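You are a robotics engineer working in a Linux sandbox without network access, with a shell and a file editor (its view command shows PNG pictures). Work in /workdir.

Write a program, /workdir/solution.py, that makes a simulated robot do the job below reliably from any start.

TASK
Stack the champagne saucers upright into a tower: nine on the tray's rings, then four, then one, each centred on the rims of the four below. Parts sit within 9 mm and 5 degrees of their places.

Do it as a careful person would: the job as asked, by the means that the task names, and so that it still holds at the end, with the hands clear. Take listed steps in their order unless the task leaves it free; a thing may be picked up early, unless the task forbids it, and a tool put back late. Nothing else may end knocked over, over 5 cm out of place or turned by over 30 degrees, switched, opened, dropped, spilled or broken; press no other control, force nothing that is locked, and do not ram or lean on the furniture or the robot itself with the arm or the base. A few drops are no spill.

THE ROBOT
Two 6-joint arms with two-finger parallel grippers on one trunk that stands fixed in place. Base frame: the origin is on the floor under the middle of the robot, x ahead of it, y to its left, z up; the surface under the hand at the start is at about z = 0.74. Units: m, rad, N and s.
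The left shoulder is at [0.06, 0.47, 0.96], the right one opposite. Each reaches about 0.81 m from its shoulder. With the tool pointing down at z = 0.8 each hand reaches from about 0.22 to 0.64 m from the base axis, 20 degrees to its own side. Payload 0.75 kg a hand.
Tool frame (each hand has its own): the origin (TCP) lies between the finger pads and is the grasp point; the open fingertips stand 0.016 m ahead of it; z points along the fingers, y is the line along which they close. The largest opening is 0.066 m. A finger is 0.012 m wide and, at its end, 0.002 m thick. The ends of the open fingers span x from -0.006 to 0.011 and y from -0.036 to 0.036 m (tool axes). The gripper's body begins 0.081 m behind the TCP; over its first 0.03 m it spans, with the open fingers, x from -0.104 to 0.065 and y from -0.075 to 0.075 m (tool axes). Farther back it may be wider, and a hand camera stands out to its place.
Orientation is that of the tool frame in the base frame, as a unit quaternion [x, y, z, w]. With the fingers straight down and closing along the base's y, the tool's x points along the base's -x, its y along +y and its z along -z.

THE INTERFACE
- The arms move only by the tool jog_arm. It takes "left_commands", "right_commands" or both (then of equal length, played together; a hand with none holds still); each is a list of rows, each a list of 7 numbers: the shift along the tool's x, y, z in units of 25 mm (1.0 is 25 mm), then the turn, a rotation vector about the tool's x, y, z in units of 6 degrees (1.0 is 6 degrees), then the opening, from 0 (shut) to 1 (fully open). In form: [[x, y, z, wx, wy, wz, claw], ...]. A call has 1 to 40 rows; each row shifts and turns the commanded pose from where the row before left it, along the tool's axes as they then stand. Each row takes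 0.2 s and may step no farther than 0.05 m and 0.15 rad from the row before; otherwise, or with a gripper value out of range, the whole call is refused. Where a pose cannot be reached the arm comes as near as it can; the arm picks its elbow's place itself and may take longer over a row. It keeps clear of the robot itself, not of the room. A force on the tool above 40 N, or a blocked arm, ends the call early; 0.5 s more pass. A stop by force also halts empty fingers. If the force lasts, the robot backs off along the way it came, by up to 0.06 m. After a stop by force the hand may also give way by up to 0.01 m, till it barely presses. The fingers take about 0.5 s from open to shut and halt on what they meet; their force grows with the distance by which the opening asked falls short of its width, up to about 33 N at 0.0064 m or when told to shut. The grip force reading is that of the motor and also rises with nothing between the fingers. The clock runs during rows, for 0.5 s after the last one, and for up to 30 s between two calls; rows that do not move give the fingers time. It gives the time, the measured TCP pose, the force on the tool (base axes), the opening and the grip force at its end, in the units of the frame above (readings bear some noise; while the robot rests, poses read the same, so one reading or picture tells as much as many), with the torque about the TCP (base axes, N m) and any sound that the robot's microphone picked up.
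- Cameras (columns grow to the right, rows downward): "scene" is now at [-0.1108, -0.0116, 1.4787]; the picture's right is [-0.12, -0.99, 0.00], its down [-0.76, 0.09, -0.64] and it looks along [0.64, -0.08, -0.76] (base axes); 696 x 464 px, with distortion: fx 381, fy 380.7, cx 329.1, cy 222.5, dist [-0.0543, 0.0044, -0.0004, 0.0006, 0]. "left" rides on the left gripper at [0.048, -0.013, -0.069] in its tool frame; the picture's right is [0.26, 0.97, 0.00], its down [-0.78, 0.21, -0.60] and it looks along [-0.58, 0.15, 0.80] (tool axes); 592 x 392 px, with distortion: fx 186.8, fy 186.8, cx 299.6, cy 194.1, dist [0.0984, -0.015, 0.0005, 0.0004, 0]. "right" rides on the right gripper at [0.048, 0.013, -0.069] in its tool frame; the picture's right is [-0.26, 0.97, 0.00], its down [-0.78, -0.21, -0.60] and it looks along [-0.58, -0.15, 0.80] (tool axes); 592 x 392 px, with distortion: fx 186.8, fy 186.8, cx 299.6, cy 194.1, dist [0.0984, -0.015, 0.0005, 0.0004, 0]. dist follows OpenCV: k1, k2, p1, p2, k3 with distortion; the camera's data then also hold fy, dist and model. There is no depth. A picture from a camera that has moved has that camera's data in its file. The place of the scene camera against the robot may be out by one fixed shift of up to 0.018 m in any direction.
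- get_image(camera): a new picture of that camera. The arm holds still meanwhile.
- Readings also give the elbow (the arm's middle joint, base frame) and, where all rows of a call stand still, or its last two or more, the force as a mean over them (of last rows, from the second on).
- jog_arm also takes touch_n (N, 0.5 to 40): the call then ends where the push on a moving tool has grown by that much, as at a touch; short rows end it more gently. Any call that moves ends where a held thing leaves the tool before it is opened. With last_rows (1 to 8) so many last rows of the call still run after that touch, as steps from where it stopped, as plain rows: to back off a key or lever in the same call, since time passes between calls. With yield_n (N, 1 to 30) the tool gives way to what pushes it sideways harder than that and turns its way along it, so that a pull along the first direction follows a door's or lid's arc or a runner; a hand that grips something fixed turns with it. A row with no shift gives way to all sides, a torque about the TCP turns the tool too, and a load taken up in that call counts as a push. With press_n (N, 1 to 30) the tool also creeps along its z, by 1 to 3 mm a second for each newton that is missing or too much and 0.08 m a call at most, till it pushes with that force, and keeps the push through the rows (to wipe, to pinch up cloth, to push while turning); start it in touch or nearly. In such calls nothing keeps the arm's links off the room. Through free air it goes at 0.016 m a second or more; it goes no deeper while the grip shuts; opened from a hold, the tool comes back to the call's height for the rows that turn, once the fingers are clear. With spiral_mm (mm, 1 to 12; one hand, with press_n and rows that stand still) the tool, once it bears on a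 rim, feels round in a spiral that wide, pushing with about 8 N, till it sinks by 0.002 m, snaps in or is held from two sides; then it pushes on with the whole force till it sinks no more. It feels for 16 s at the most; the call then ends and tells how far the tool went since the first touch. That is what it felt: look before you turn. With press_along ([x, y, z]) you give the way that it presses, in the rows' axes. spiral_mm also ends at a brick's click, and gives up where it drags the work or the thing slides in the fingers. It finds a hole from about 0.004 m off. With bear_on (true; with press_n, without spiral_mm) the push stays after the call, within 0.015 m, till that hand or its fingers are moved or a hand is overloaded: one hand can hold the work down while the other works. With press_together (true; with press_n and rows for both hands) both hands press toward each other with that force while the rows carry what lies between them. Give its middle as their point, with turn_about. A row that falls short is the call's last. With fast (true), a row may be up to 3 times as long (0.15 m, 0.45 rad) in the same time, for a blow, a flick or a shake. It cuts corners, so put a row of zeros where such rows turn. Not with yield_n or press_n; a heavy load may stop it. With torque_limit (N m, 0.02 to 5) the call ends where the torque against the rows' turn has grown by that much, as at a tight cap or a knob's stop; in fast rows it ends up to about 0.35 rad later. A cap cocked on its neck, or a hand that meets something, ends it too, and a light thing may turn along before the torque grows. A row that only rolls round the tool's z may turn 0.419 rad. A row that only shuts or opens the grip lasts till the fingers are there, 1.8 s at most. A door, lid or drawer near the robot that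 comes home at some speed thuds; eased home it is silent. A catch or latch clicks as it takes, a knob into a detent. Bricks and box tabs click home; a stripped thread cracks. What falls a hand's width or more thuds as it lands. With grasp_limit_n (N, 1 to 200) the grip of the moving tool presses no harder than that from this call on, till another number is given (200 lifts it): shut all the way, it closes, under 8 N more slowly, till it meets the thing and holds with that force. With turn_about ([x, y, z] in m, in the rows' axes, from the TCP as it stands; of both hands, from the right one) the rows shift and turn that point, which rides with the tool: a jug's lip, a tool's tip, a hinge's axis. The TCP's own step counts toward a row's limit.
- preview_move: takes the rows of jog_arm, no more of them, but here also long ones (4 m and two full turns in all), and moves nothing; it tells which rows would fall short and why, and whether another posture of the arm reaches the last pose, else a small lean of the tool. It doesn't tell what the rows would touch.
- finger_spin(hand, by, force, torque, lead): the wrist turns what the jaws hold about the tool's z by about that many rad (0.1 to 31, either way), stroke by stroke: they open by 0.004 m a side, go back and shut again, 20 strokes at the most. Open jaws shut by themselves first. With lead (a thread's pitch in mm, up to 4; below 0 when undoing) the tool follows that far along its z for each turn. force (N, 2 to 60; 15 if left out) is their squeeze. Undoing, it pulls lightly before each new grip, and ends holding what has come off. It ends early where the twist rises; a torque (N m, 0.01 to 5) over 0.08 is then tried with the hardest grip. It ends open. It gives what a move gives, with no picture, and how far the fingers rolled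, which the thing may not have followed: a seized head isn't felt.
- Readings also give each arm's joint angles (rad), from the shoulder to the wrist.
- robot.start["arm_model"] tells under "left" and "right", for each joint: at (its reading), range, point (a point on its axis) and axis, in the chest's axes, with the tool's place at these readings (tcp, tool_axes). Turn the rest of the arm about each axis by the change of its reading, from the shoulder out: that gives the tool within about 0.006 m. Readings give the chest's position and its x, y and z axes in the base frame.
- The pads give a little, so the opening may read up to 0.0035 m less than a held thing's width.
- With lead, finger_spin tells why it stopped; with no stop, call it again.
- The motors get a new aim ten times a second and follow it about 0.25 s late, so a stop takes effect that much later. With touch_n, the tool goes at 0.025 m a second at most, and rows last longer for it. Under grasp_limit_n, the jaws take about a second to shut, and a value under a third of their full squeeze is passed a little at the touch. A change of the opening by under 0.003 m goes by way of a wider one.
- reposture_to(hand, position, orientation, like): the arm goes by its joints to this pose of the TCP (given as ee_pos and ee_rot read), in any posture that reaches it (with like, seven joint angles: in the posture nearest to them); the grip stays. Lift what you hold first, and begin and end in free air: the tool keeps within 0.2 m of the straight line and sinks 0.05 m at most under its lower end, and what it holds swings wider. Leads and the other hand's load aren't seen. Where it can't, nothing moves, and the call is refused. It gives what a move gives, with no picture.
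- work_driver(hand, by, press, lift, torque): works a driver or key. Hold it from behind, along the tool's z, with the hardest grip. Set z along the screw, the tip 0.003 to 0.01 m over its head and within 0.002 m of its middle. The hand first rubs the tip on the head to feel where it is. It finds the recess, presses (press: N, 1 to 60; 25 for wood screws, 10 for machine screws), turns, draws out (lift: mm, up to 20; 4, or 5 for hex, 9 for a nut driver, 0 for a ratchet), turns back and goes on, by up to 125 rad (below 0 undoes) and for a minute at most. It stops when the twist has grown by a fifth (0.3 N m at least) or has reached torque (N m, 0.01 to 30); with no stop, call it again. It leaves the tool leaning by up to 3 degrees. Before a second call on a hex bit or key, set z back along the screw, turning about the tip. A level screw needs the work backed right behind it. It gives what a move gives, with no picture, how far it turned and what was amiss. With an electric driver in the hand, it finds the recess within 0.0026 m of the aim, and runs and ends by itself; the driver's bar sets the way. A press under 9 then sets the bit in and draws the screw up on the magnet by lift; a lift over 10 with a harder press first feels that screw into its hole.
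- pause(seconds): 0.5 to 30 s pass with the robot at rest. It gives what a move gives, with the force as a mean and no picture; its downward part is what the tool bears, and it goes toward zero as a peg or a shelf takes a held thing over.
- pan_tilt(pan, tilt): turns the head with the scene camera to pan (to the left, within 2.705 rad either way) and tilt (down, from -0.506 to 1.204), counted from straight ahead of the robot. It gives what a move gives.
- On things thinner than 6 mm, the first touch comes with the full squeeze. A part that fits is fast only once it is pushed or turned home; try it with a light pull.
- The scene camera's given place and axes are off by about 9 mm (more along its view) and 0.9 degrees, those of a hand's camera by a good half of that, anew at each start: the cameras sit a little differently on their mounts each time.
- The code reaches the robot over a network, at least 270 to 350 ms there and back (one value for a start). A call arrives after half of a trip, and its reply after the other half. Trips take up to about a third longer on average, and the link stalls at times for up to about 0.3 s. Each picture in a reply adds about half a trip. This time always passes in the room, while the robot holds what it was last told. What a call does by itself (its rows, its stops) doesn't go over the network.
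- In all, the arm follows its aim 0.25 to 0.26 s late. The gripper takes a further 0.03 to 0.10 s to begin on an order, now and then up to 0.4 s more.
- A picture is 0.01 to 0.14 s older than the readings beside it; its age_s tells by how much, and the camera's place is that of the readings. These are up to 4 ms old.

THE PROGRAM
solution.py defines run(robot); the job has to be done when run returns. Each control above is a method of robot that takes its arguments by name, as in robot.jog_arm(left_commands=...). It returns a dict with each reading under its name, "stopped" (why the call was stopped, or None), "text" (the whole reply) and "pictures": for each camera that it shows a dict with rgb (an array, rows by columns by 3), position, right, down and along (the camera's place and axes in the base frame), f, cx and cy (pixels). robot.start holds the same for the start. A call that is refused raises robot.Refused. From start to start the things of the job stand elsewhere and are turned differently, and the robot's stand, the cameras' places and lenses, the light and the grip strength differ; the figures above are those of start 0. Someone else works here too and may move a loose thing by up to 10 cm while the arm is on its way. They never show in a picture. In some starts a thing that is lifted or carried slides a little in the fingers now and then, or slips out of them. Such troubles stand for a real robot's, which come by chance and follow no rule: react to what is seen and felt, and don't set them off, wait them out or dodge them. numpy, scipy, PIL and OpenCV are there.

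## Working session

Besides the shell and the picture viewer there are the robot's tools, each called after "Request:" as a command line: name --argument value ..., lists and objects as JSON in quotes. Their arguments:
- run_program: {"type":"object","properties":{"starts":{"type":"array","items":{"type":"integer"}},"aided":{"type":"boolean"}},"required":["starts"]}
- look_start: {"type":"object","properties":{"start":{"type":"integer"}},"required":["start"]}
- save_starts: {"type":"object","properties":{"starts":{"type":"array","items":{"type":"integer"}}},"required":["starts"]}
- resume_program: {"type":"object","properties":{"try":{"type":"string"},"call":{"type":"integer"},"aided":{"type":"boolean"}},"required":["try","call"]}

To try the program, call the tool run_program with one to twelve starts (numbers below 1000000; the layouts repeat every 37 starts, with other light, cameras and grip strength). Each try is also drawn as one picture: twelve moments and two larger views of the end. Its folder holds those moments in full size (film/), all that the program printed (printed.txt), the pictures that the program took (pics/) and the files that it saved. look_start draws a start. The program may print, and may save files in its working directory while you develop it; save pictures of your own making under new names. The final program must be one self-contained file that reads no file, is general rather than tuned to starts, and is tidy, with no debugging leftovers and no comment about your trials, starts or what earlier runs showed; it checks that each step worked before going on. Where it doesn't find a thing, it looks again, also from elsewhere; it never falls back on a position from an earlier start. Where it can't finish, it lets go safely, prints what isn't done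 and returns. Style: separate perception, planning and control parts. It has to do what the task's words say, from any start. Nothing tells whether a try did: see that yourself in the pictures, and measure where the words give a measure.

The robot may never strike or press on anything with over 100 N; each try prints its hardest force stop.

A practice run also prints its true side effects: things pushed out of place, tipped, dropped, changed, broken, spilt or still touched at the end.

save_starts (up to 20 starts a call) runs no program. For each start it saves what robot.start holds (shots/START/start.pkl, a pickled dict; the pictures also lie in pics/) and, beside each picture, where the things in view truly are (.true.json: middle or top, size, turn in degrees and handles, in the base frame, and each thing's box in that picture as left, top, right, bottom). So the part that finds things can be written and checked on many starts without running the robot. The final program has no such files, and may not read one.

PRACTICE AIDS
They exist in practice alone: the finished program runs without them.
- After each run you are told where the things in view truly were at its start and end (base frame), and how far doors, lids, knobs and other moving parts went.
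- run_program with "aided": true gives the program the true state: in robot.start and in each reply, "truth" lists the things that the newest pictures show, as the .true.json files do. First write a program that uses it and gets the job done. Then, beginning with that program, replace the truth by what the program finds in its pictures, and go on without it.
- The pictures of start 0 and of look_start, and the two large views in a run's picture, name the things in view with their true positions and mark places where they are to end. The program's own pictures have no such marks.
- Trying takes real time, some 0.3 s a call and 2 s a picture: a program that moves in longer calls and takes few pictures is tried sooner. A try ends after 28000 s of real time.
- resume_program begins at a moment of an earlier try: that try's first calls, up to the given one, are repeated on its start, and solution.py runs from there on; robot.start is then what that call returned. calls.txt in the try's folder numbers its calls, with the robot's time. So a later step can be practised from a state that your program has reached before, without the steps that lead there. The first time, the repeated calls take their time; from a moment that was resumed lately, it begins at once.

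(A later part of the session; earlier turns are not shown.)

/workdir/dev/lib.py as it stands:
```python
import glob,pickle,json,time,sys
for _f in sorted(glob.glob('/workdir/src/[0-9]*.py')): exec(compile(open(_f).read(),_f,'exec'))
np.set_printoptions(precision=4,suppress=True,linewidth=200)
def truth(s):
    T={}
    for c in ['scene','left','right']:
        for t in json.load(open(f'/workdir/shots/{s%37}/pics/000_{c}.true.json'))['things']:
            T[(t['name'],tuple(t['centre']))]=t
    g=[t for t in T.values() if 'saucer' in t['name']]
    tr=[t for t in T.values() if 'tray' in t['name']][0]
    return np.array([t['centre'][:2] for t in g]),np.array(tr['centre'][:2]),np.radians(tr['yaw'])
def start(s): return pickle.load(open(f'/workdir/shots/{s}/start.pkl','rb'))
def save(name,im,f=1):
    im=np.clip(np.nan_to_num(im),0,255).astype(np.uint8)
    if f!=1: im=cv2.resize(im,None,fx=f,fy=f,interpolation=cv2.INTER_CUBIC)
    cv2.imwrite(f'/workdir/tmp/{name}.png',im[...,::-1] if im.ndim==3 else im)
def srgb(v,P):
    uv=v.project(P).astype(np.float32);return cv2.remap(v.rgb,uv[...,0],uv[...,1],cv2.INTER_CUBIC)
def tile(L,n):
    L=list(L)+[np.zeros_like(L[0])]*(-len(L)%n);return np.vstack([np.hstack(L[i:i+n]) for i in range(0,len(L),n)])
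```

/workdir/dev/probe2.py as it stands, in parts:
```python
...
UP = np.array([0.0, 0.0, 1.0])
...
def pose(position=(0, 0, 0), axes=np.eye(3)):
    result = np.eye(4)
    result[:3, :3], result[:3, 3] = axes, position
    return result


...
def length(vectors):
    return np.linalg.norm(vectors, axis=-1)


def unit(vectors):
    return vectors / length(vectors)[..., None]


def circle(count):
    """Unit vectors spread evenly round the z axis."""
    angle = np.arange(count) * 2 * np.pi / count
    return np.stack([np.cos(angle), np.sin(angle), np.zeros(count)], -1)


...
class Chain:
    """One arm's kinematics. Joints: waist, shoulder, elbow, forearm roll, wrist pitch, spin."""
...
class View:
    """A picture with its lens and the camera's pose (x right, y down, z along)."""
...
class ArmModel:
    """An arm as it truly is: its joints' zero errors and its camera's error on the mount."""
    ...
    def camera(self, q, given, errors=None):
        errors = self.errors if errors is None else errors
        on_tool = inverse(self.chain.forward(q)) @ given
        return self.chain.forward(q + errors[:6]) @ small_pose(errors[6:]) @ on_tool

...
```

View /workdir/tmp/a.png

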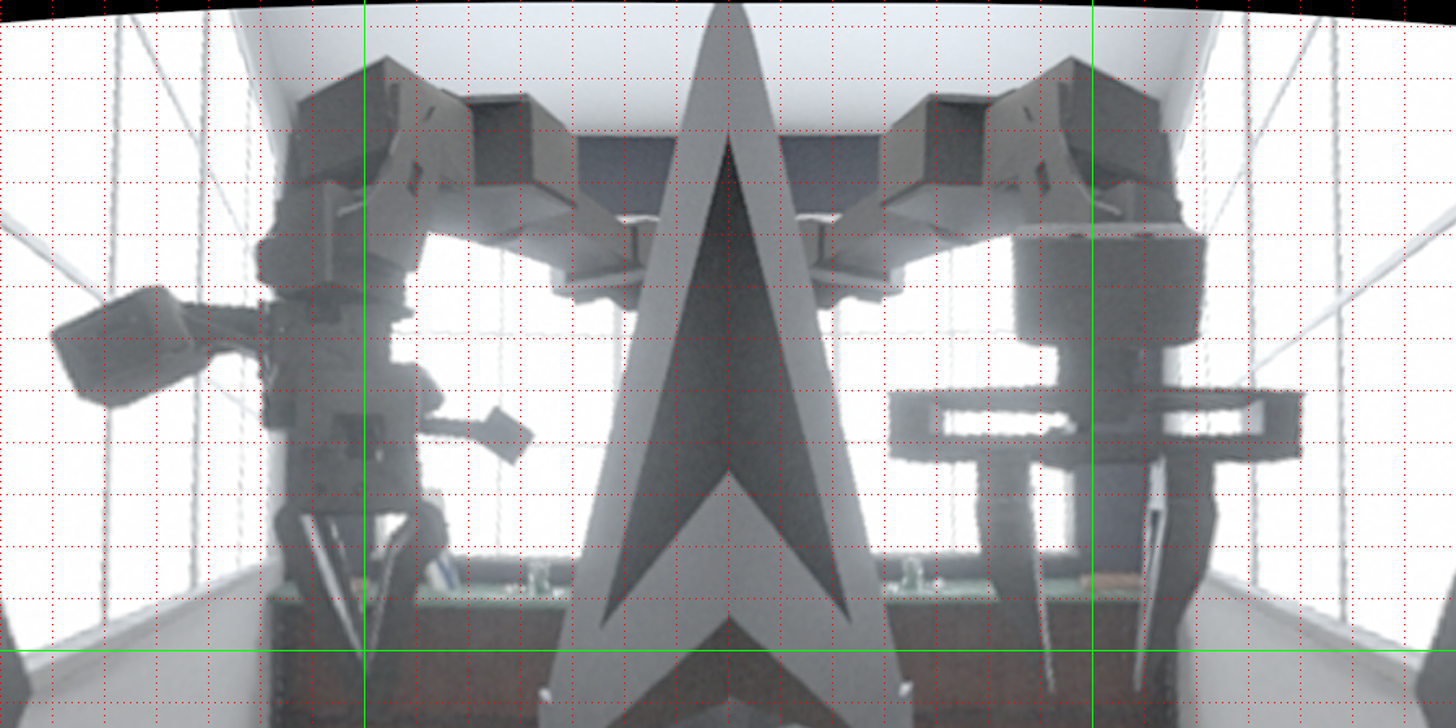

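Request:
resume_program --try "008_start0" --call 87 --aided true

```text
start 0: the program ran to its end; ended at 547 s after 141 calls; force stops 5, the hardest at 45 N; side effects: none; picture: runs/009_start0/film.png
truly, at the start (base frame, m): tower tray middle [0.421, -0.043, 0.747], turned -91.0 degrees; champagne saucer middle [0.328, 0.165, 0.79], turned -87.0 degrees; champagne saucer middle [0.451, 0.186, 0.79], turned -80.0 degrees; champagne saucer middle [0.579, 0.185, 0.79], turned -113.0 degrees; champagne saucer middle [0.638, 0.008, 0.79], turned 102.0 degrees; champagne saucer middle [0.371, 0.307, 0.79], turned -60.0 degrees; champagne saucer middle [0.487, 0.305, 0.79], turned -98.0 degrees; champagne saucer middle [0.61, 0.309, 0.79], turned 85.0 degrees; champagne saucer middle [0.318, -0.273, 0.79], turned -87.0 degrees; champagne saucer middle [0.471, -0.268, 0.79], turned -101.0 degrees; champagne saucer middle [0.636, -0.264, 0.79], turned -98.0 degrees; champagne saucer middle [0.671, -0.119, 0.79], turned 131.0 degrees; champagne saucer middle [0.318, -0.395, 0.79], turned -86.0 degrees; champagne saucer middle [0.473, -0.386, 0.79], turned -94.0 degrees; champagne saucer middle [0.684, -0.397, 0.79], turned -92.0 degrees; light switch rocker middle [0.734, -0.35, 1.193], turned to 7.0 degrees (shut -7.0, open 7.0)
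truly, at the end (base frame, m): tower tray middle [0.421, -0.043, 0.747], turned -91.0 degrees; champagne saucer middle [0.328, 0.165, 0.79], turned -87.0 degrees; champagne saucer middle [0.451, 0.186, 0.79], turned -80.0 degrees; champagne saucer middle [0.579, 0.185, 0.79], turned -113.0 degrees; champagne saucer middle [0.638, 0.008, 0.79], turned 102.0 degrees; champagne saucer middle [0.371, 0.307, 0.79], turned -60.0 degrees; champagne saucer middle [0.487, 0.305, 0.79], turned -98.0 degrees; champagne saucer middle [0.61, 0.309, 0.79], turned 85.0 degrees; champagne saucer middle [0.318, -0.273, 0.79], turned -87.0 degrees; champagne saucer middle [0.452, -0.197, 0.779], turned -147.0 degrees; champagne saucer middle [0.637, -0.267, 0.79], turned -92.0 degrees; champagne saucer middle [0.671, -0.119, 0.79], turned 131.0 degrees; champagne saucer middle [0.318, -0.395, 0.79], turned -86.0 degrees; champagne saucer middle [0.622, -0.257, 0.776], turned -52.0 degrees; champagne saucer middle [0.684, -0.397, 0.79], turned -92.0 degrees; light switch rocker middle [0.734, -0.35, 1.193], turned to 7.0 degrees (shut -7.0, open 7.0)
truly, parts that move: light switch rocker turns from -7 (shut) to 7 (open) degrees: 7 at the start, 7 to 7 on the way, 7 at the end
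_force', 'left_joint angles', 'left_elbow', 'right_ee_pos', 'right_ee_rot', 'right_contact_force', 'right_moment', 'right_width', 'right_grasp_force', 'right_joint angles', 'right_elbow', "right joints allow a turn about the tool's z of", 'chest position', 'chest axes', 'head pan, tilt', 'truth', 'pictures', 'arm_model'])
(1, 0, 12, 0.008, 200) e [-147.6  192.2   28.9] shut [0. 0. 0.] 0 lift tilt 0 rel(rad,tan,z) [ -8.9  19.7 -60.4] w 0.0 25.8 yaw -87.0 -87.0 220
(1, 0, 12, 0.003, 200) e [-145.3  190.5   21.5] shut [0. 0. 0.] 0 lift tilt 0 rel(rad,tan,z) [ -9.3  20.6 -61.4] w 0.0 26.2 yaw -87.0 -87.0 220
(1, 0, 12, 0.013, 200) e [-149.6  190.    35.1] shut [0. 0. 0.] 0 lift tilt 0 rel(rad,tan,z) [-11.2  21.5 -61.7] w 0.0 25.8 yaw -87.0 -87.0 220
(-1, 0, 6, 0.008, 200) e [-104.6  181.1    9.1] shut [0. 0. 0.] 0 lift tilt 0 rel(rad,tan,z) [ -9.2  20.  -58.8] w 0.0 25.9 yaw -87.0 -87.0 220
(1, 0, 18, 0.008, 200) e [-187.9  183.5   74.1] shut [0. 0. 0.] 0 lift tilt 0 rel(rad,tan,z) [ 59.2  85.5 -98.5] w 0.0 26.2 yaw -87.0 -87.0 220
(1, 0, 12, 0.008, 12) e [-72.5 247.4   7.8] shut [0. 0. 0.] 0 lift tilt 0 rel(rad,tan,z) [ 59.4  82.8 -94.2] w 0.0 6.8 yaw -87.0 -87.0 220
STOP  stopped in row 17 (right hand): the force on the tool passed its limit at 45 N (the readings are from after the stop); the commanded pose is now the measured one
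(1, -30, 10, 0.008, 200) e [ 20.8 -35.1   5. ] shut [0. 0. 0.] 0 lift tilt 0 rel(rad,tan,z) [-145.5   62.9  -74.4] w 0.0 25.3 yaw -101.0 -101.0 300
STOP  stopped in row 30 (right hand): the force on the tool passed its limit at 40 N (the readings are from after the stop); the commanded pose is now the measured one
STOP  stopped in row 20 (right hand): the force on the tool passed its limit at 45 N (the readings are from after the stop); the commanded pose is now the measured one
STOP  stopped in row 18 (right hand): the force on the tool passed its limit at 40 N (the readings are from after the stop); the commanded pose is now the measured one
(-1, -50, 8, 0.007, 200) e [ -2.8 -18.3   7.1] shut [-4. 12.  6.] 13 lift tilt 0 rel(rad,tan,z) [ -22.7 -256.2 -183.5] w 0.0 25.8 yaw -102.0 -102.0 220
STOP  stopped in row 22 (right hand): the force on the tool passed its limit at 40 N (the readings are from after the stop); the commanded pose is now the measured one
(1, 20, 10, 0.008, 200) e [ 84.4 143.1  91.4] shut [-19.  71. -11.] 81 lift tilt 81 rel(rad,tan,z) [ 368.6  -77.6 -138.4] w 0.0 26.1 yaw -147.0 -147.0 140
real 511.320503950119
```

Request:
resume_program --try "008_start0" --call 88 --aided true

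```text
start 0: the program ran to its end; ended at 382 s after 135 calls; force stops 0; side effects: ct saucer12 broken; picture: runs/010_start0/film.png
truly, at the start (base frame, m): tower tray middle [0.421, -0.043, 0.747], turned -91.0 degrees; champagne saucer middle [0.328, 0.165, 0.79], turned -87.0 degrees; champagne saucer middle [0.451, 0.186, 0.79], turned -80.0 degrees; champagne saucer middle [0.579, 0.185, 0.79], turned -113.0 degrees; champagne saucer middle [0.638, 0.008, 0.79], turned 102.0 degrees; champagne saucer middle [0.371, 0.307, 0.79], turned -60.0 degrees; champagne saucer middle [0.487, 0.305, 0.79], turned -98.0 degrees; champagne saucer middle [0.61, 0.309, 0.79], turned 85.0 degrees; champagne saucer middle [0.318, -0.273, 0.79], turned -87.0 degrees; champagne saucer middle [0.471, -0.268, 0.79], turned -101.0 degrees; champagne saucer middle [0.636, -0.264, 0.79], turned -98.0 degrees; champagne saucer middle [0.671, -0.119, 0.79], turned 131.0 degrees; champagne saucer middle [0.318, -0.395, 0.79], turned -86.0 degrees; champagne saucer middle [0.473, -0.386, 0.79], turned -94.0 degrees; champagne saucer middle [0.684, -0.397, 0.79], turned -92.0 degrees; light switch rocker middle [0.734, -0.35, 1.193], turned to 7.0 degrees (shut -7.0, open 7.0)
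truly, at the end (base frame, m): tower tray middle [0.421, -0.043, 0.747], turned -91.0 degrees; champagne saucer middle [0.328, 0.165, 0.79], turned -87.0 degrees; champagne saucer middle [0.451, 0.186, 0.79], turned -80.0 degrees; champagne saucer middle [0.579, 0.185, 0.79], turned -113.0 degrees; champagne saucer middle [0.638, 0.008, 0.79], turned 102.0 degrees; champagne saucer middle [0.371, 0.307, 0.79], turned -60.0 degrees; champagne saucer middle [0.487, 0.305, 0.79], turned -98.0 degrees; champagne saucer middle [0.61, 0.309, 0.79], turned 85.0 degrees; champagne saucer middle [0.265, -0.329, 0.79], turned -127.0 degrees; champagne saucer middle [0.461, -0.27, 0.79], turned -107.0 degrees; champagne saucer middle [0.636, -0.264, 0.79], turned -98.0 degrees; champagne saucer middle [0.671, -0.119, 0.79], turned 131.0 degrees; champagne saucer middle [0.478, -0.383, 0.79], turned -97.0 degrees; champagne saucer middle [0.684, -0.397, 0.79], turned -92.0 degrees; light switch rocker middle [0.734, -0.35, 1.193], turned to 7.0 degrees (shut -7.0, open 7.0)
truly, parts that move: light switch rocker turns from -7 (shut) to 7 (open) degrees: 7 at the start, 7 to 7 on the way, 7 at the end
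dict_keys(['stopped', 'text', 'time_s', 'left_ee_pos', 'left_ee_rot', 'left_contact_force', 'left_moment', 'left_width', 'left_grasp_force', 'left_joint angles', 'left_elbow', 'right_ee_pos', 'right_ee_rot', 'right_contact_force', 'right_moment', 'right_width', 'right_grasp_force', 'right_joint angles', 'right_elbow', "right joints allow a turn about the tool's z of", 'chest position', 'chest axes', 'head pan, tilt', 'truth', 'pictures', 'arm_model'])
(1, 0, 12, 0.008, 200) e [-0.3 -1.1 -1.2] shut [7. 0. 4.] 6 lift tilt 4 rel(rad,tan,z) [-6.3  4.3  5.8] w 0.0041 33.2 yaw -99.0 -98.0 220
(1, 0, 12, 0.003, 200) e [ 0.5 -0.6 -0.3] shut [7. 3. 4.] 7 lift tilt 3 rel(rad,tan,z) [ 40.8   7.  -57.7] w 0.0 26.1 yaw -103.0 -101.0 220
STOP  stopped in row 1 (right hand): the held thing left the tool; the commanded pose is now the measured one
(1, 0, 12, 0.013, 200) e [-4.7 -5.8 -2.4] shut [ 2. -6.  0.] 0 lift tilt 6 rel(rad,tan,z) [-2.   4.4 -0.4] w 0.0048 33.0 yaw -107.0 -107.0 220
(-1, 0, 6, 0.008, 200) e [-4.4 -3.4 -2.6] shut [-2.  1.  0.] 0 lift tilt 6 rel(rad,tan,z) [-0.  -1.2  0.6] w 0.0032 32.7 yaw -102.0 -102.0 220
(1, 0, 18, 0.008, 200) e [-2.3 -9.3 -1.4] shut [ 8. -5.  6.] 12 lift tilt 11 rel(rad,tan,z) [-12.4   3.3  10.2] w 0.0037 33.5 yaw -121.0 -120.0 220
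(1, 0, 12, 0.008, 12) e [-6.7 -5.5 -2.4] shut [ 2. -5.  1.] 3 lift tilt 3 rel(rad,tan,z) [-4.9  4.3  5. ] w 0.0034 12.7 yaw -127.0 -127.0 220
(1, -30, 10, 0.008, 200) e [-0.9 -7.5 -1.3] shut [ 2. -4.  2.] 5 lift tilt 7 rel(rad,tan,z) [-1.9  4.3  6. ] w 0.0043 33.5 yaw -101.0 -99.0 300
(-1, -50, 8, 0.007, 200) e [-5.7 -0.4  3.7] shut [ 1. -1.  0.] 1 lift tilt 3 rel(rad,tan,z) [-5.7  3.4 -0.4] w 0.0043 32.7 yaw -101.0 -99.0 230
(1, 20, 10, 0.008, 200) e [-7.6 -2.8 -5.5] shut [-4. -1.  1.] 1 lift tilt 2 rel(rad,tan,z) [-1.2 -2.2  5.2] w 0.0049 32.8 yaw -106.0 -108.0 140
real 377.25793409347534
```

```bash
cd /workdir/dev; cat > a6.py <<'EOF'
exec(open('/workdir/dev/lib.py').read())
L=pickle.load(open('../runs/010_start0/log.pkl','rb'))
prev=None
for i,e in enumerate(L):
    if e['k']=='go':
        t=[t for t in e['reply']['truth'] if 'saucer' in t['name'] and np.hypot(t['centre'][0]-.318,t['centre'][1]+.395)<.002]
        if bool(t)!=prev:print(i,e['reply']['time_s'],bool(t),e['reply']['right_ee_pos'],e['n'],e['aim0'].round(2),e['aim'].round(2));prev=bool(t)
P=[e for e in L if e.get('tag')=='lift']
save('a',tile([P[i]['pic']['rgb'][:330]*1.25 for i in(0,2,3,5,6,7)],2),1.5)
EOF
python3 a6.py
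```

```text
1 163.3 True [0.2913, -0.2936, 0.9344] 1 [ 0.65 -0.28  2.3  -0.    0.89 -1.6 ] [ 0.65 -0.28  2.3  -0.    0.89 -1.6 ]
68 266.5 False [0.2339, -0.3584, 0.838] 1 [ 0.57 -0.09  2.84  0.18  0.04 -1.85] [ 0.57 -0.09  2.84  0.18  0.04 -1.85]
```

View /workdir/tmp/a.png

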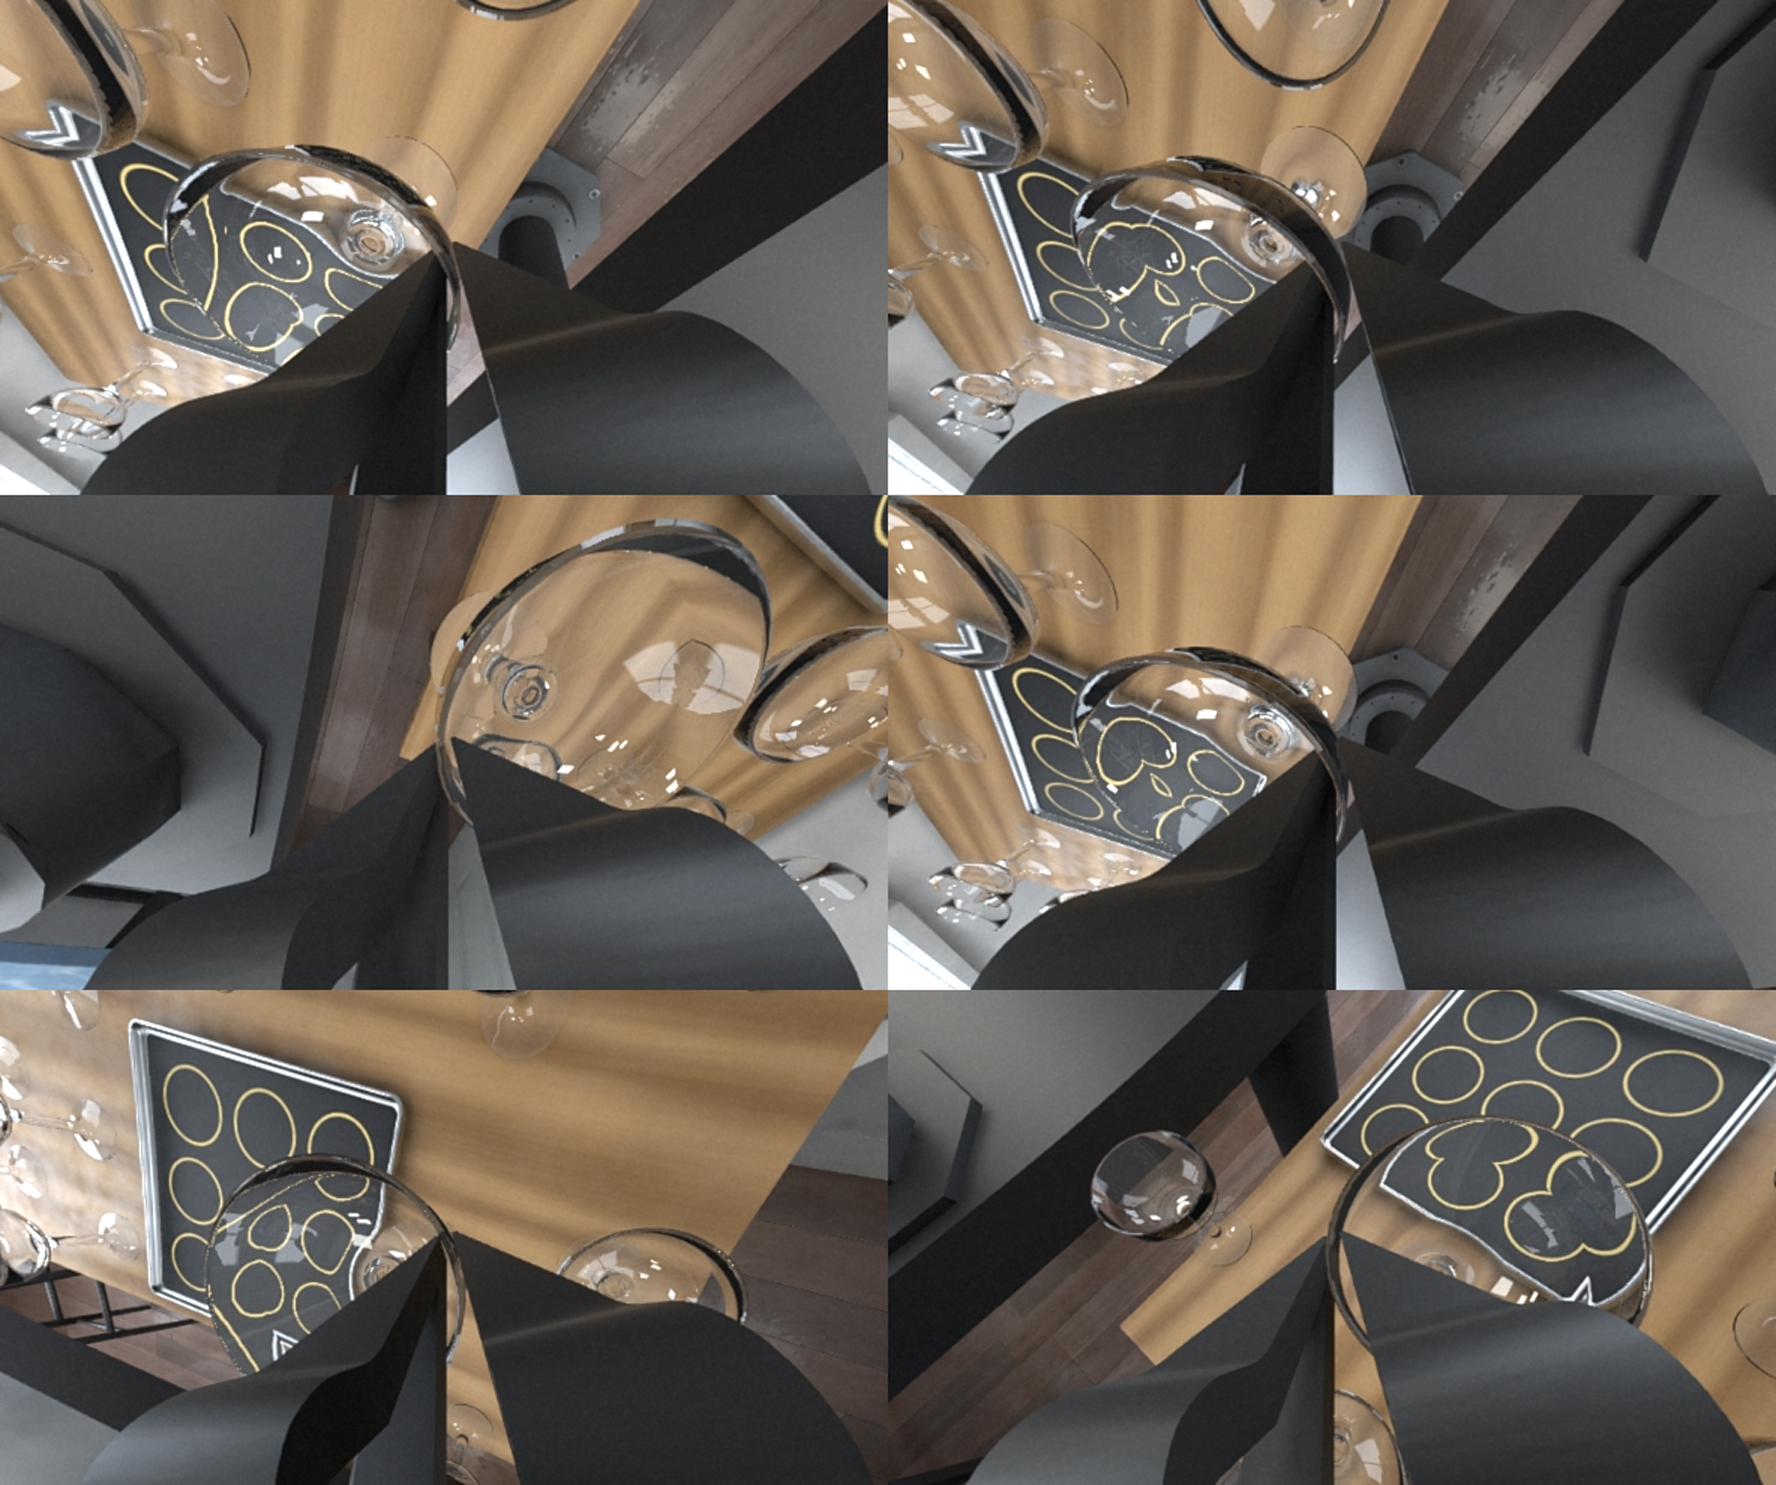

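```bash
cd /workdir/dev; cat > a7.py <<'EOF'
exec(open('/workdir/dev/lib.py').read())
L=pickle.load(open('../runs/010_start0/log.pkl','rb'));st=start(0);M=ArmModel(Chain('right',st));M.errors=L[0]['errors']['right']
def near(T,xy):return min([t for t in T if 'saucer' in t['name']],key=lambda t:np.hypot(t['centre'][0]-xy[0],t['centre'][1]-xy[1]))
T=[]
for tag,idx in[('above',[0,6]),('near',[0,6]),('down',[0,3,6,7])]:
  P=[e for e in L if e.get('tag')==tag]
  for i in idx:
    e=P[i];v=View(e['pic']);v.pose=M.camera(e['q']['right'],v.given);C=np.r_[near(e['truth'],e['centre'])['centre'][:2],.84]
    r=v.pose[:3,3]-C;print(tag,i,length(r[:2]).round(3),r[2].round(3));r[2]=0;r=unit(r);g=(np.arange(440)-220)*.00025
    im=srgb(v,C+g[:,None,None]*r+g[None,:,None]*np.cross(UP,r))*1.35
    for u in circle(24):cv2.circle(im,(int(220+160*u[0]),int(220+160*u[1])),1,(255,0,0),-1)
    T.append(im)
save('a',tile(T,4))
EOF
python3 a7.py
```

```text
above 0 0.079 0.154
above 6 0.06 0.204
near 0 0.079 0.098
near 6 0.061 0.15
down 0 0.081 0.059
down 3 0.063 0.061
down 6 0.068 0.074
down 7 0.047 0.08
```

View /workdir/tmp/a.png

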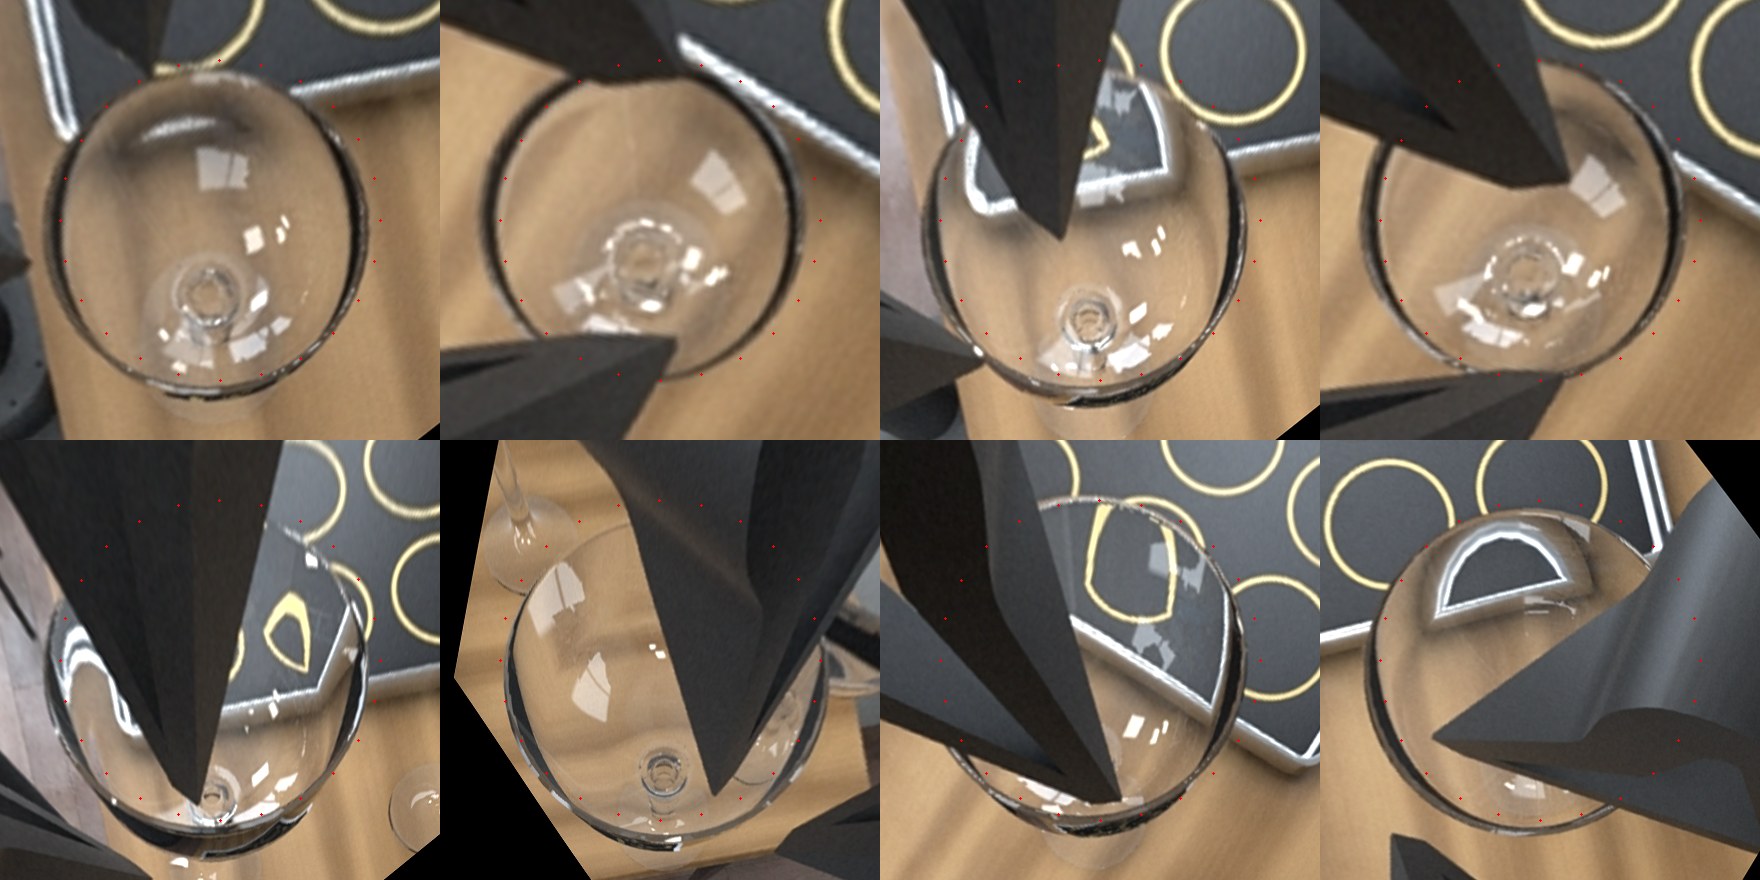

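```bash
cd /workdir; ls; ls src dev runs; cat src/10_geometry.py; cat src/20_tray.py
```

```text
dev
pics
runs
shots
solution.py
src
start0
tmp
dev:
a1.py
a2.py
a3.py
a4.py
a5.py
a6.py
a7.py
base.py
cal.pkl
common.py
jrig.py
kin.py
lib.py
probe.py
probe2.py
ringfit.py
views.pkl

runs:
002_start1
004_start0
005_start0
006_start0
006_start1
006_start2
007_start0
008_start0
009_start0
010_start0

src:
10_geometry.py
20_tray.py
"""Stack fourteen champagne saucers into a tower of nine, four and one on the tray's rings."""
from dataclasses import dataclass, field

import cv2
import numpy as np
from scipy.ndimage import gaussian_filter1d, map_coordinates
from scipy.spatial.transform import Rotation

# ======================================================================================
# Geometry: rigid motions, the arm's kinematics, the camera, the sizes of the things
# ======================================================================================

SIDES = ("left", "right")
UP = np.array([0.0, 0.0, 1.0])

TABLE_Z = 0.74
MAT_Z = 0.745
RING_PITCH = 0.0854
RING_RADIUS = 0.034
TRAY_HALF = 0.145

GLASS_HEIGHT = 0.100
RIM_RADIUS = 0.040
FOOT_RADIUS = 0.031


def rot_x(angle):
    c, s = np.cos(angle), np.sin(angle)
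    return np.array([[1, 0, 0], [0, c, -s], [0, s, c]])


def rot_y(angle):
    c, s = np.cos(angle), np.sin(angle)
    return np.array([[c, 0, s], [0, 1, 0], [-s, 0, c]])


def rot_z(angle):
    c, s = np.cos(angle), np.sin(angle)
    return np.array([[c, -s, 0], [s, c, 0], [0, 0, 1]])


def rotation(vector):
    return cv2.Rodrigues(np.asarray(vector, float))[0]


def rotation_vector(matrix):
    return Rotation.from_matrix(matrix).as_rotvec()


def pose(position=(0, 0, 0), axes=np.eye(3)):
    result = np.eye(4)
    result[:3, :3], result[:3, 3] = axes, position
    return result


def small_pose(six):
    return pose(six[:3], rotation(six[3:]))


def inverse(frame):
    return pose(-frame[:3, :3].T @ frame[:3, 3], frame[:3, :3].T)


def carried(frame, points):
    return points @ frame[:3, :3].T + frame[:3, 3]


def shifted(frame, shift):
    return pose(frame[:3, 3] + shift, frame[:3, :3])


def length(vectors):
    return np.linalg.norm(vectors, axis=-1)


def unit(vectors):
    return vectors / length(vectors)[..., None]


def circle(count):
    """Unit vectors spread evenly round the z axis."""
    angle = np.arange(count) * 2 * np.pi / count
    return np.stack([np.cos(angle), np.sin(angle), np.zeros(count)], -1)


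def jacobian(function, at, step=1e-6):
    """The function's value and its derivatives, the latter along a new last axis."""
    value = function(at)
    return value, np.stack([(function(at + step * e) - value) / step for e in np.eye(len(at))], -1)


class Chain:
    """One arm's kinematics. Joints: waist, shoulder, elbow, forearm roll, wrist pitch, spin."""

    UPPER_ARM = np.array([0.05955, 0.0, 0.3])
    FOREARM = 0.3
    HAND = 0.1997
    TOOL_AXES = np.array([[0.0, 0, 1], [0, 1, 0], [-1, 0, 0]])
    REAL_JOINTS = [0, 1, 3, 4, 5, 6]

    def __init__(self, side, start):
        model = start["arm_model"][side]
        self.shoulder = np.add(start["chest position"], model["point"][1])
        self.signs = np.array([-1, 1, 1, -1, 1, -1.0]) if side == "left" else np.ones(6)
        self.low, self.high = np.sort(np.array(model["range"])[self.REAL_JOINTS] * self.signs[:, None]).T

    def from_reading(self, angles):
        return np.array(angles)[self.REAL_JOINTS] * self.signs

    def elbow(self, q):
        return self.shoulder + rot_z(q[0]) @ rot_y(q[1]) @ self.UPPER_ARM

    def forward(self, q):
        forearm = rot_z(q[0]) @ rot_y(q[1] + q[2] - np.pi / 2)
        hand = forearm @ rot_x(q[3]) @ rot_y(q[4]) @ rot_x(q[5])
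        return pose(self.elbow(q) + forearm[:, 0] * self.FOREARM + hand[:, 0] * self.HAND, hand @ self.TOOL_AXES)

    def backward(self, tool):
        """The joint angles for a tool pose with the elbow up, or None beyond reach. Limits are not checked."""
        wrist = tool[:3, 3] - tool[:3, 2] * self.HAND - self.shoulder
        upper, crook = length(self.UPPER_ARM), np.arctan2(self.UPPER_ARM[0], self.UPPER_ARM[2])
        cosine = (wrist @ wrist - upper ** 2 - self.FOREARM ** 2) / (2 * upper * self.FOREARM)
        if abs(cosine) > 1:
            return None
        bend = np.arccos(cosine)
        waist = np.arctan2(wrist[1], wrist[0])
        shoulder = (np.arctan2(length(wrist[:2]), wrist[2]) - crook
                    - np.arctan2(self.FOREARM * np.sin(bend), upper + self.FOREARM * cosine))
        hand = (rot_z(waist) @ rot_y(shoulder + bend + crook - np.pi / 2)).T @ tool[:3, :3] @ self.TOOL_AXES.T
        return np.array([waist, shoulder, bend + crook, np.arctan2(hand[1, 0], -hand[2, 0]),
                         np.arccos(np.clip(hand[0, 0], -1, 1)), np.arctan2(hand[0, 1], hand[0, 2])])


class View:
    """A picture with its lens and the camera's pose (x right, y down, z along)."""

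    def __init__(self, picture):
        self.rgb = np.asarray(picture["rgb"], np.float32)
        self.focal = np.array([picture["f"], picture.get("fy", picture["f"])])
        self.centre = np.array([picture["cx"], picture["cy"]])
        self.distortion = np.asarray(picture.get("dist", np.zeros(5)), float)
        axes = np.array([picture["right"], picture["down"], picture["along"]]).T
        self.given = pose(picture["position"], Rotation.from_matrix(axes).as_matrix())
        self.pose = self.given

    def project(self, points, camera=None):
        """Pixels of points; those far outside the field of view land well off the picture."""
        local = carried(inverse(self.pose if camera is None else camera), points)
        depth = np.maximum(local[..., 2], 1e-4)
        x, y = local[..., 0] / depth, local[..., 1] / depth
        r2 = np.minimum(x * x + y * y, 4.0)
        k1, k2, p1, p2, k3 = self.distortion
        k = 1 + r2 * (k1 + r2 * (k2 + r2 * k3))
        bent = np.stack([x * k + 2 * p1 * x * y + p2 * (r2 + 2 * x * x),
                         y * k + 2 * p2 * x * y + p1 * (r2 + 2 * y * y)], -1)
        return np.where(((r2 < 4) & (local[..., 2] > 1e-3))[..., None], bent * self.focal + self.centre, -999.0)

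    def normals(self, points, tangents):
        """Pixels of points on a curve, and the curve's unit normals in the picture."""
        pixels = self.project(points)
        along = self.project(points + 1e-4 * tangents) - pixels + 1e-9
        return pixels, unit(along[..., ::-1] * [1, -1])


def sample(image, pixels, outside=np.nan):
    return map_coordinates(image, [pixels[..., 1], pixels[..., 0]], order=1, cval=outside)


@dataclass
class Tray:
    x: float
    y: float
    yaw: float

    @property
    def frame(self):
        return pose([self.x, self.y, MAT_Z], rot_z(self.yaw))


# ======================================================================================
# Perception: the tray's rings, and the calibration of arms and cameras on them
# ======================================================================================

RING_CENTRES = RING_PITCH * np.array([(i, j, 0.0) for i in (-1, 0, 1) for j in (-1, 0, 1)])
RING_POINTS = (RING_CENTRES[:, None] + RING_RADIUS * circle(30)).reshape(-1, 3)
RING_TANGENTS = np.tile(np.cross(UP, circle(30)), (9, 1))


def level_grid(centre, half, step, z):
    """Points of a level square; the first index runs along x."""
    offsets = np.arange(-half, half + step / 2, step)
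    return np.stack(np.broadcast_arrays(centre[0] + offsets[:, None], centre[1] + offsets, z), -1)


def goldness(view):
    rgb = cv2.GaussianBlur(view.rgb, (0, 0), 0.7)
    return (rgb[..., 0] + rgb[..., 1]) / 2 - rgb[..., 2]


def match_rings(view, centre, reach, yaws, scales):
    """Search the ring pattern in a top view of the mat's plane. Gives the tray and the scale it appears at."""
    step, half = 0.002, 0.18
    grid = level_grid(centre, reach + half, step, MAT_Z)
    top = sample(goldness(view), view.project(grid), 0.0)
    lines = np.clip(top - cv2.morphologyEx(top, cv2.MORPH_OPEN, np.ones((5, 5))), 0, 30)
    lines = cv2.GaussianBlur(lines, (0, 0), 1.5)
    middle = int(round(half / step))
    best = (-np.inf,)
    for yaw in yaws:
        for scale in scales:
            pattern = np.zeros((2 * middle + 1,) * 2, np.float32)
            for column, row in (scale * RING_CENTRES @ rot_z(yaw).T)[:, 1::-1] / step + middle:
                cv2.circle(pattern, (round(column * 16), round(row * 16)),
                           round(scale * RING_RADIUS / step * 16), 1.0, shift=4)
            scores = cv2.matchTemplate(lines, pattern - pattern.mean(), cv2.TM_CCORR) / pattern.sum()
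            i, j = np.unravel_index(scores.argmax(), scores.shape)
            best = max(best, (scores[i, j], *grid[i + middle, j + middle, :2], yaw, scale))
    return Tray(*best[1:4]), best[4]


@dataclass
class RingMarks:
    """Where points of the rings (tray frame) were found in a view, each measured along a normal."""
    view: View
    points: np.ndarray
    pixels: np.ndarray
    normals: np.ndarray

    def misses(self, camera, tray_frame):
        seen = self.view.project(carried(tray_frame, self.points), camera)
        return ((seen - self.pixels) * self.normals).sum(-1)


def mark_rings(view, tray_frame, reach):
    """Find the gold lines within `reach` pixels of where they are expected."""
    pixels, normals = view.normals(carried(tray_frame, RING_POINTS), RING_TANGENTS @ tray_frame[:3, :3].T)
    flank = 16
    offsets = np.arange(-4 * reach - flank, 4 * reach + flank + 1) / 4
    profiles = sample(goldness(view), pixels[:, None] + normals[:, None] * offsets[:, None])
    inside = np.isfinite(profiles).all(1)
    profiles = np.nan_to_num(profiles)
    before, on, after = profiles[:, :-2 * flank], profiles[:, flank:-flank], profiles[:, 2 * flank:]
    peak = gaussian_filter1d(on - (before + after) / 2, 3, axis=1).argmax(1)
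    contrast = (on - np.maximum(before, after))[np.arange(len(peak)), peak]
    found = inside & (contrast > 8) & (peak > 0) & (peak < on.shape[1] - 1)
    pixels = pixels + normals * offsets[flank + peak, None]
    return RingMarks(view, RING_POINTS[found], pixels[found], normals[found])


def robust_fit(misses, start, mean, spread, scale, rounds=4):
    """Gauss-Newton with Cauchy weights on pixel misses and a Gaussian prior."""
    values, prior = np.array(start, float), np.diag(np.asarray(spread) ** -2.0)
    for _ in range(rounds):
        miss, slopes = jacobian(misses, values)
        step = np.zeros(len(values))
        for _ in range(3):
            weighted = slopes.T / (scale ** 2 + (miss + slopes @ step) ** 2)
            step = -np.linalg.solve(weighted @ slopes + prior, weighted @ miss + prior @ (values - mean))
        values += step
    return values


def register_on_rings(view, tray, spread):
    """Correct a view's camera pose so that it shows the rings where the tray is. Gives the marks, or None."""
    seen, scale = match_rings(view, (tray.x, tray.y), 0.06, tray.yaw + np.radians(np.arange(-8, 9, 2)),
                              (0.94, 0.97, 1.0, 1.03, 1.06))
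    pixels = view.project(carried(seen.frame, scale * RING_POINTS))
    inside = pixels[:, 0] > -999
    points, first, zero = carried(tray.frame, RING_POINTS[inside]), view.pose, np.zeros(6)
    change = robust_fit(lambda c: (view.project(points, first @ small_pose(c)) - pixels[inside]).ravel(),
                        zero, zero, spread, 20.0)
    for reach in (7, 5, 3, 2):
        view.pose = first @ small_pose(change)
        marks = mark_rings(view, tray.frame, reach)
        change = robust_fit(lambda c: marks.misses(first @ small_pose(c), tray.frame), change, zero, spread,
                            reach / 4, rounds=2)
    view.pose = first @ small_pose(change)
    return marks if (np.abs(marks.misses(view.pose, tray.frame)) < 0.8).sum() > 100 else None


class ArmModel:
    """An arm as it truly is: its joints' zero errors and its camera's error on the mount."""

    SPREAD = np.array([0.02, 0.01, 0.01, 0.05, 0.04, 0.05] + [0.007] * 3 + [0.008] * 3)

    def __init__(self, chain):
        self.chain = chain
        self.errors = np.zeros(12)

    def tool(self, q):
        return self.chain.forward(q + self.errors[:6])

    def camera(self, q, given, errors=None):
        errors = self.errors if errors is None else errors
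        on_tool = inverse(self.chain.forward(q)) @ given
        return self.chain.forward(q + errors[:6]) @ small_pose(errors[6:]) @ on_tool

    def joints_for(self, tool):
        """Motor angles that bring the true tool to this pose in a sound posture, or None."""
        q = self.chain.backward(tool)
        if q is None:
            return None
        q = q - self.errors[:6]
        sound = (np.all(q > self.chain.low + 0.06) and np.all(q < self.chain.high - 0.06)
                 and q[2] > 0.42 and q[4] > 0.3 and abs(q[3]) < 1.5)
        return q if sound else None


def calibrate(models, shots, tray):
    """Fit both arms' errors and the tray's place to shots of (side, joint angles, ring marks)."""
    part = {"left": slice(0, 12), "right": slice(12, 24)}

    def shot_misses(values):
        frame = Tray(*values[24:]).frame
        return [marks.misses(models[side].camera(q, marks.view.given, values[part[side]]), frame)
                for side, q, marks in shots]

    values = mean = np.r_[np.zeros(24), tray.x, tray.y, tray.yaw]
    spread = np.r_[ArmModel.SPREAD, ArmModel.SPREAD, 0.03, 0.03, 0.05]
    for scale in (30.0, 4.0, 1.0):
        values = robust_fit(lambda v: np.concatenate(shot_misses(v)), values, mean, spread, scale, rounds=3)
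    for side in SIDES:
        models[side].errors = values[part[side]]
    return Tray(*values[24:]), [np.median(np.abs(miss)) for miss in shot_misses(values)]
```

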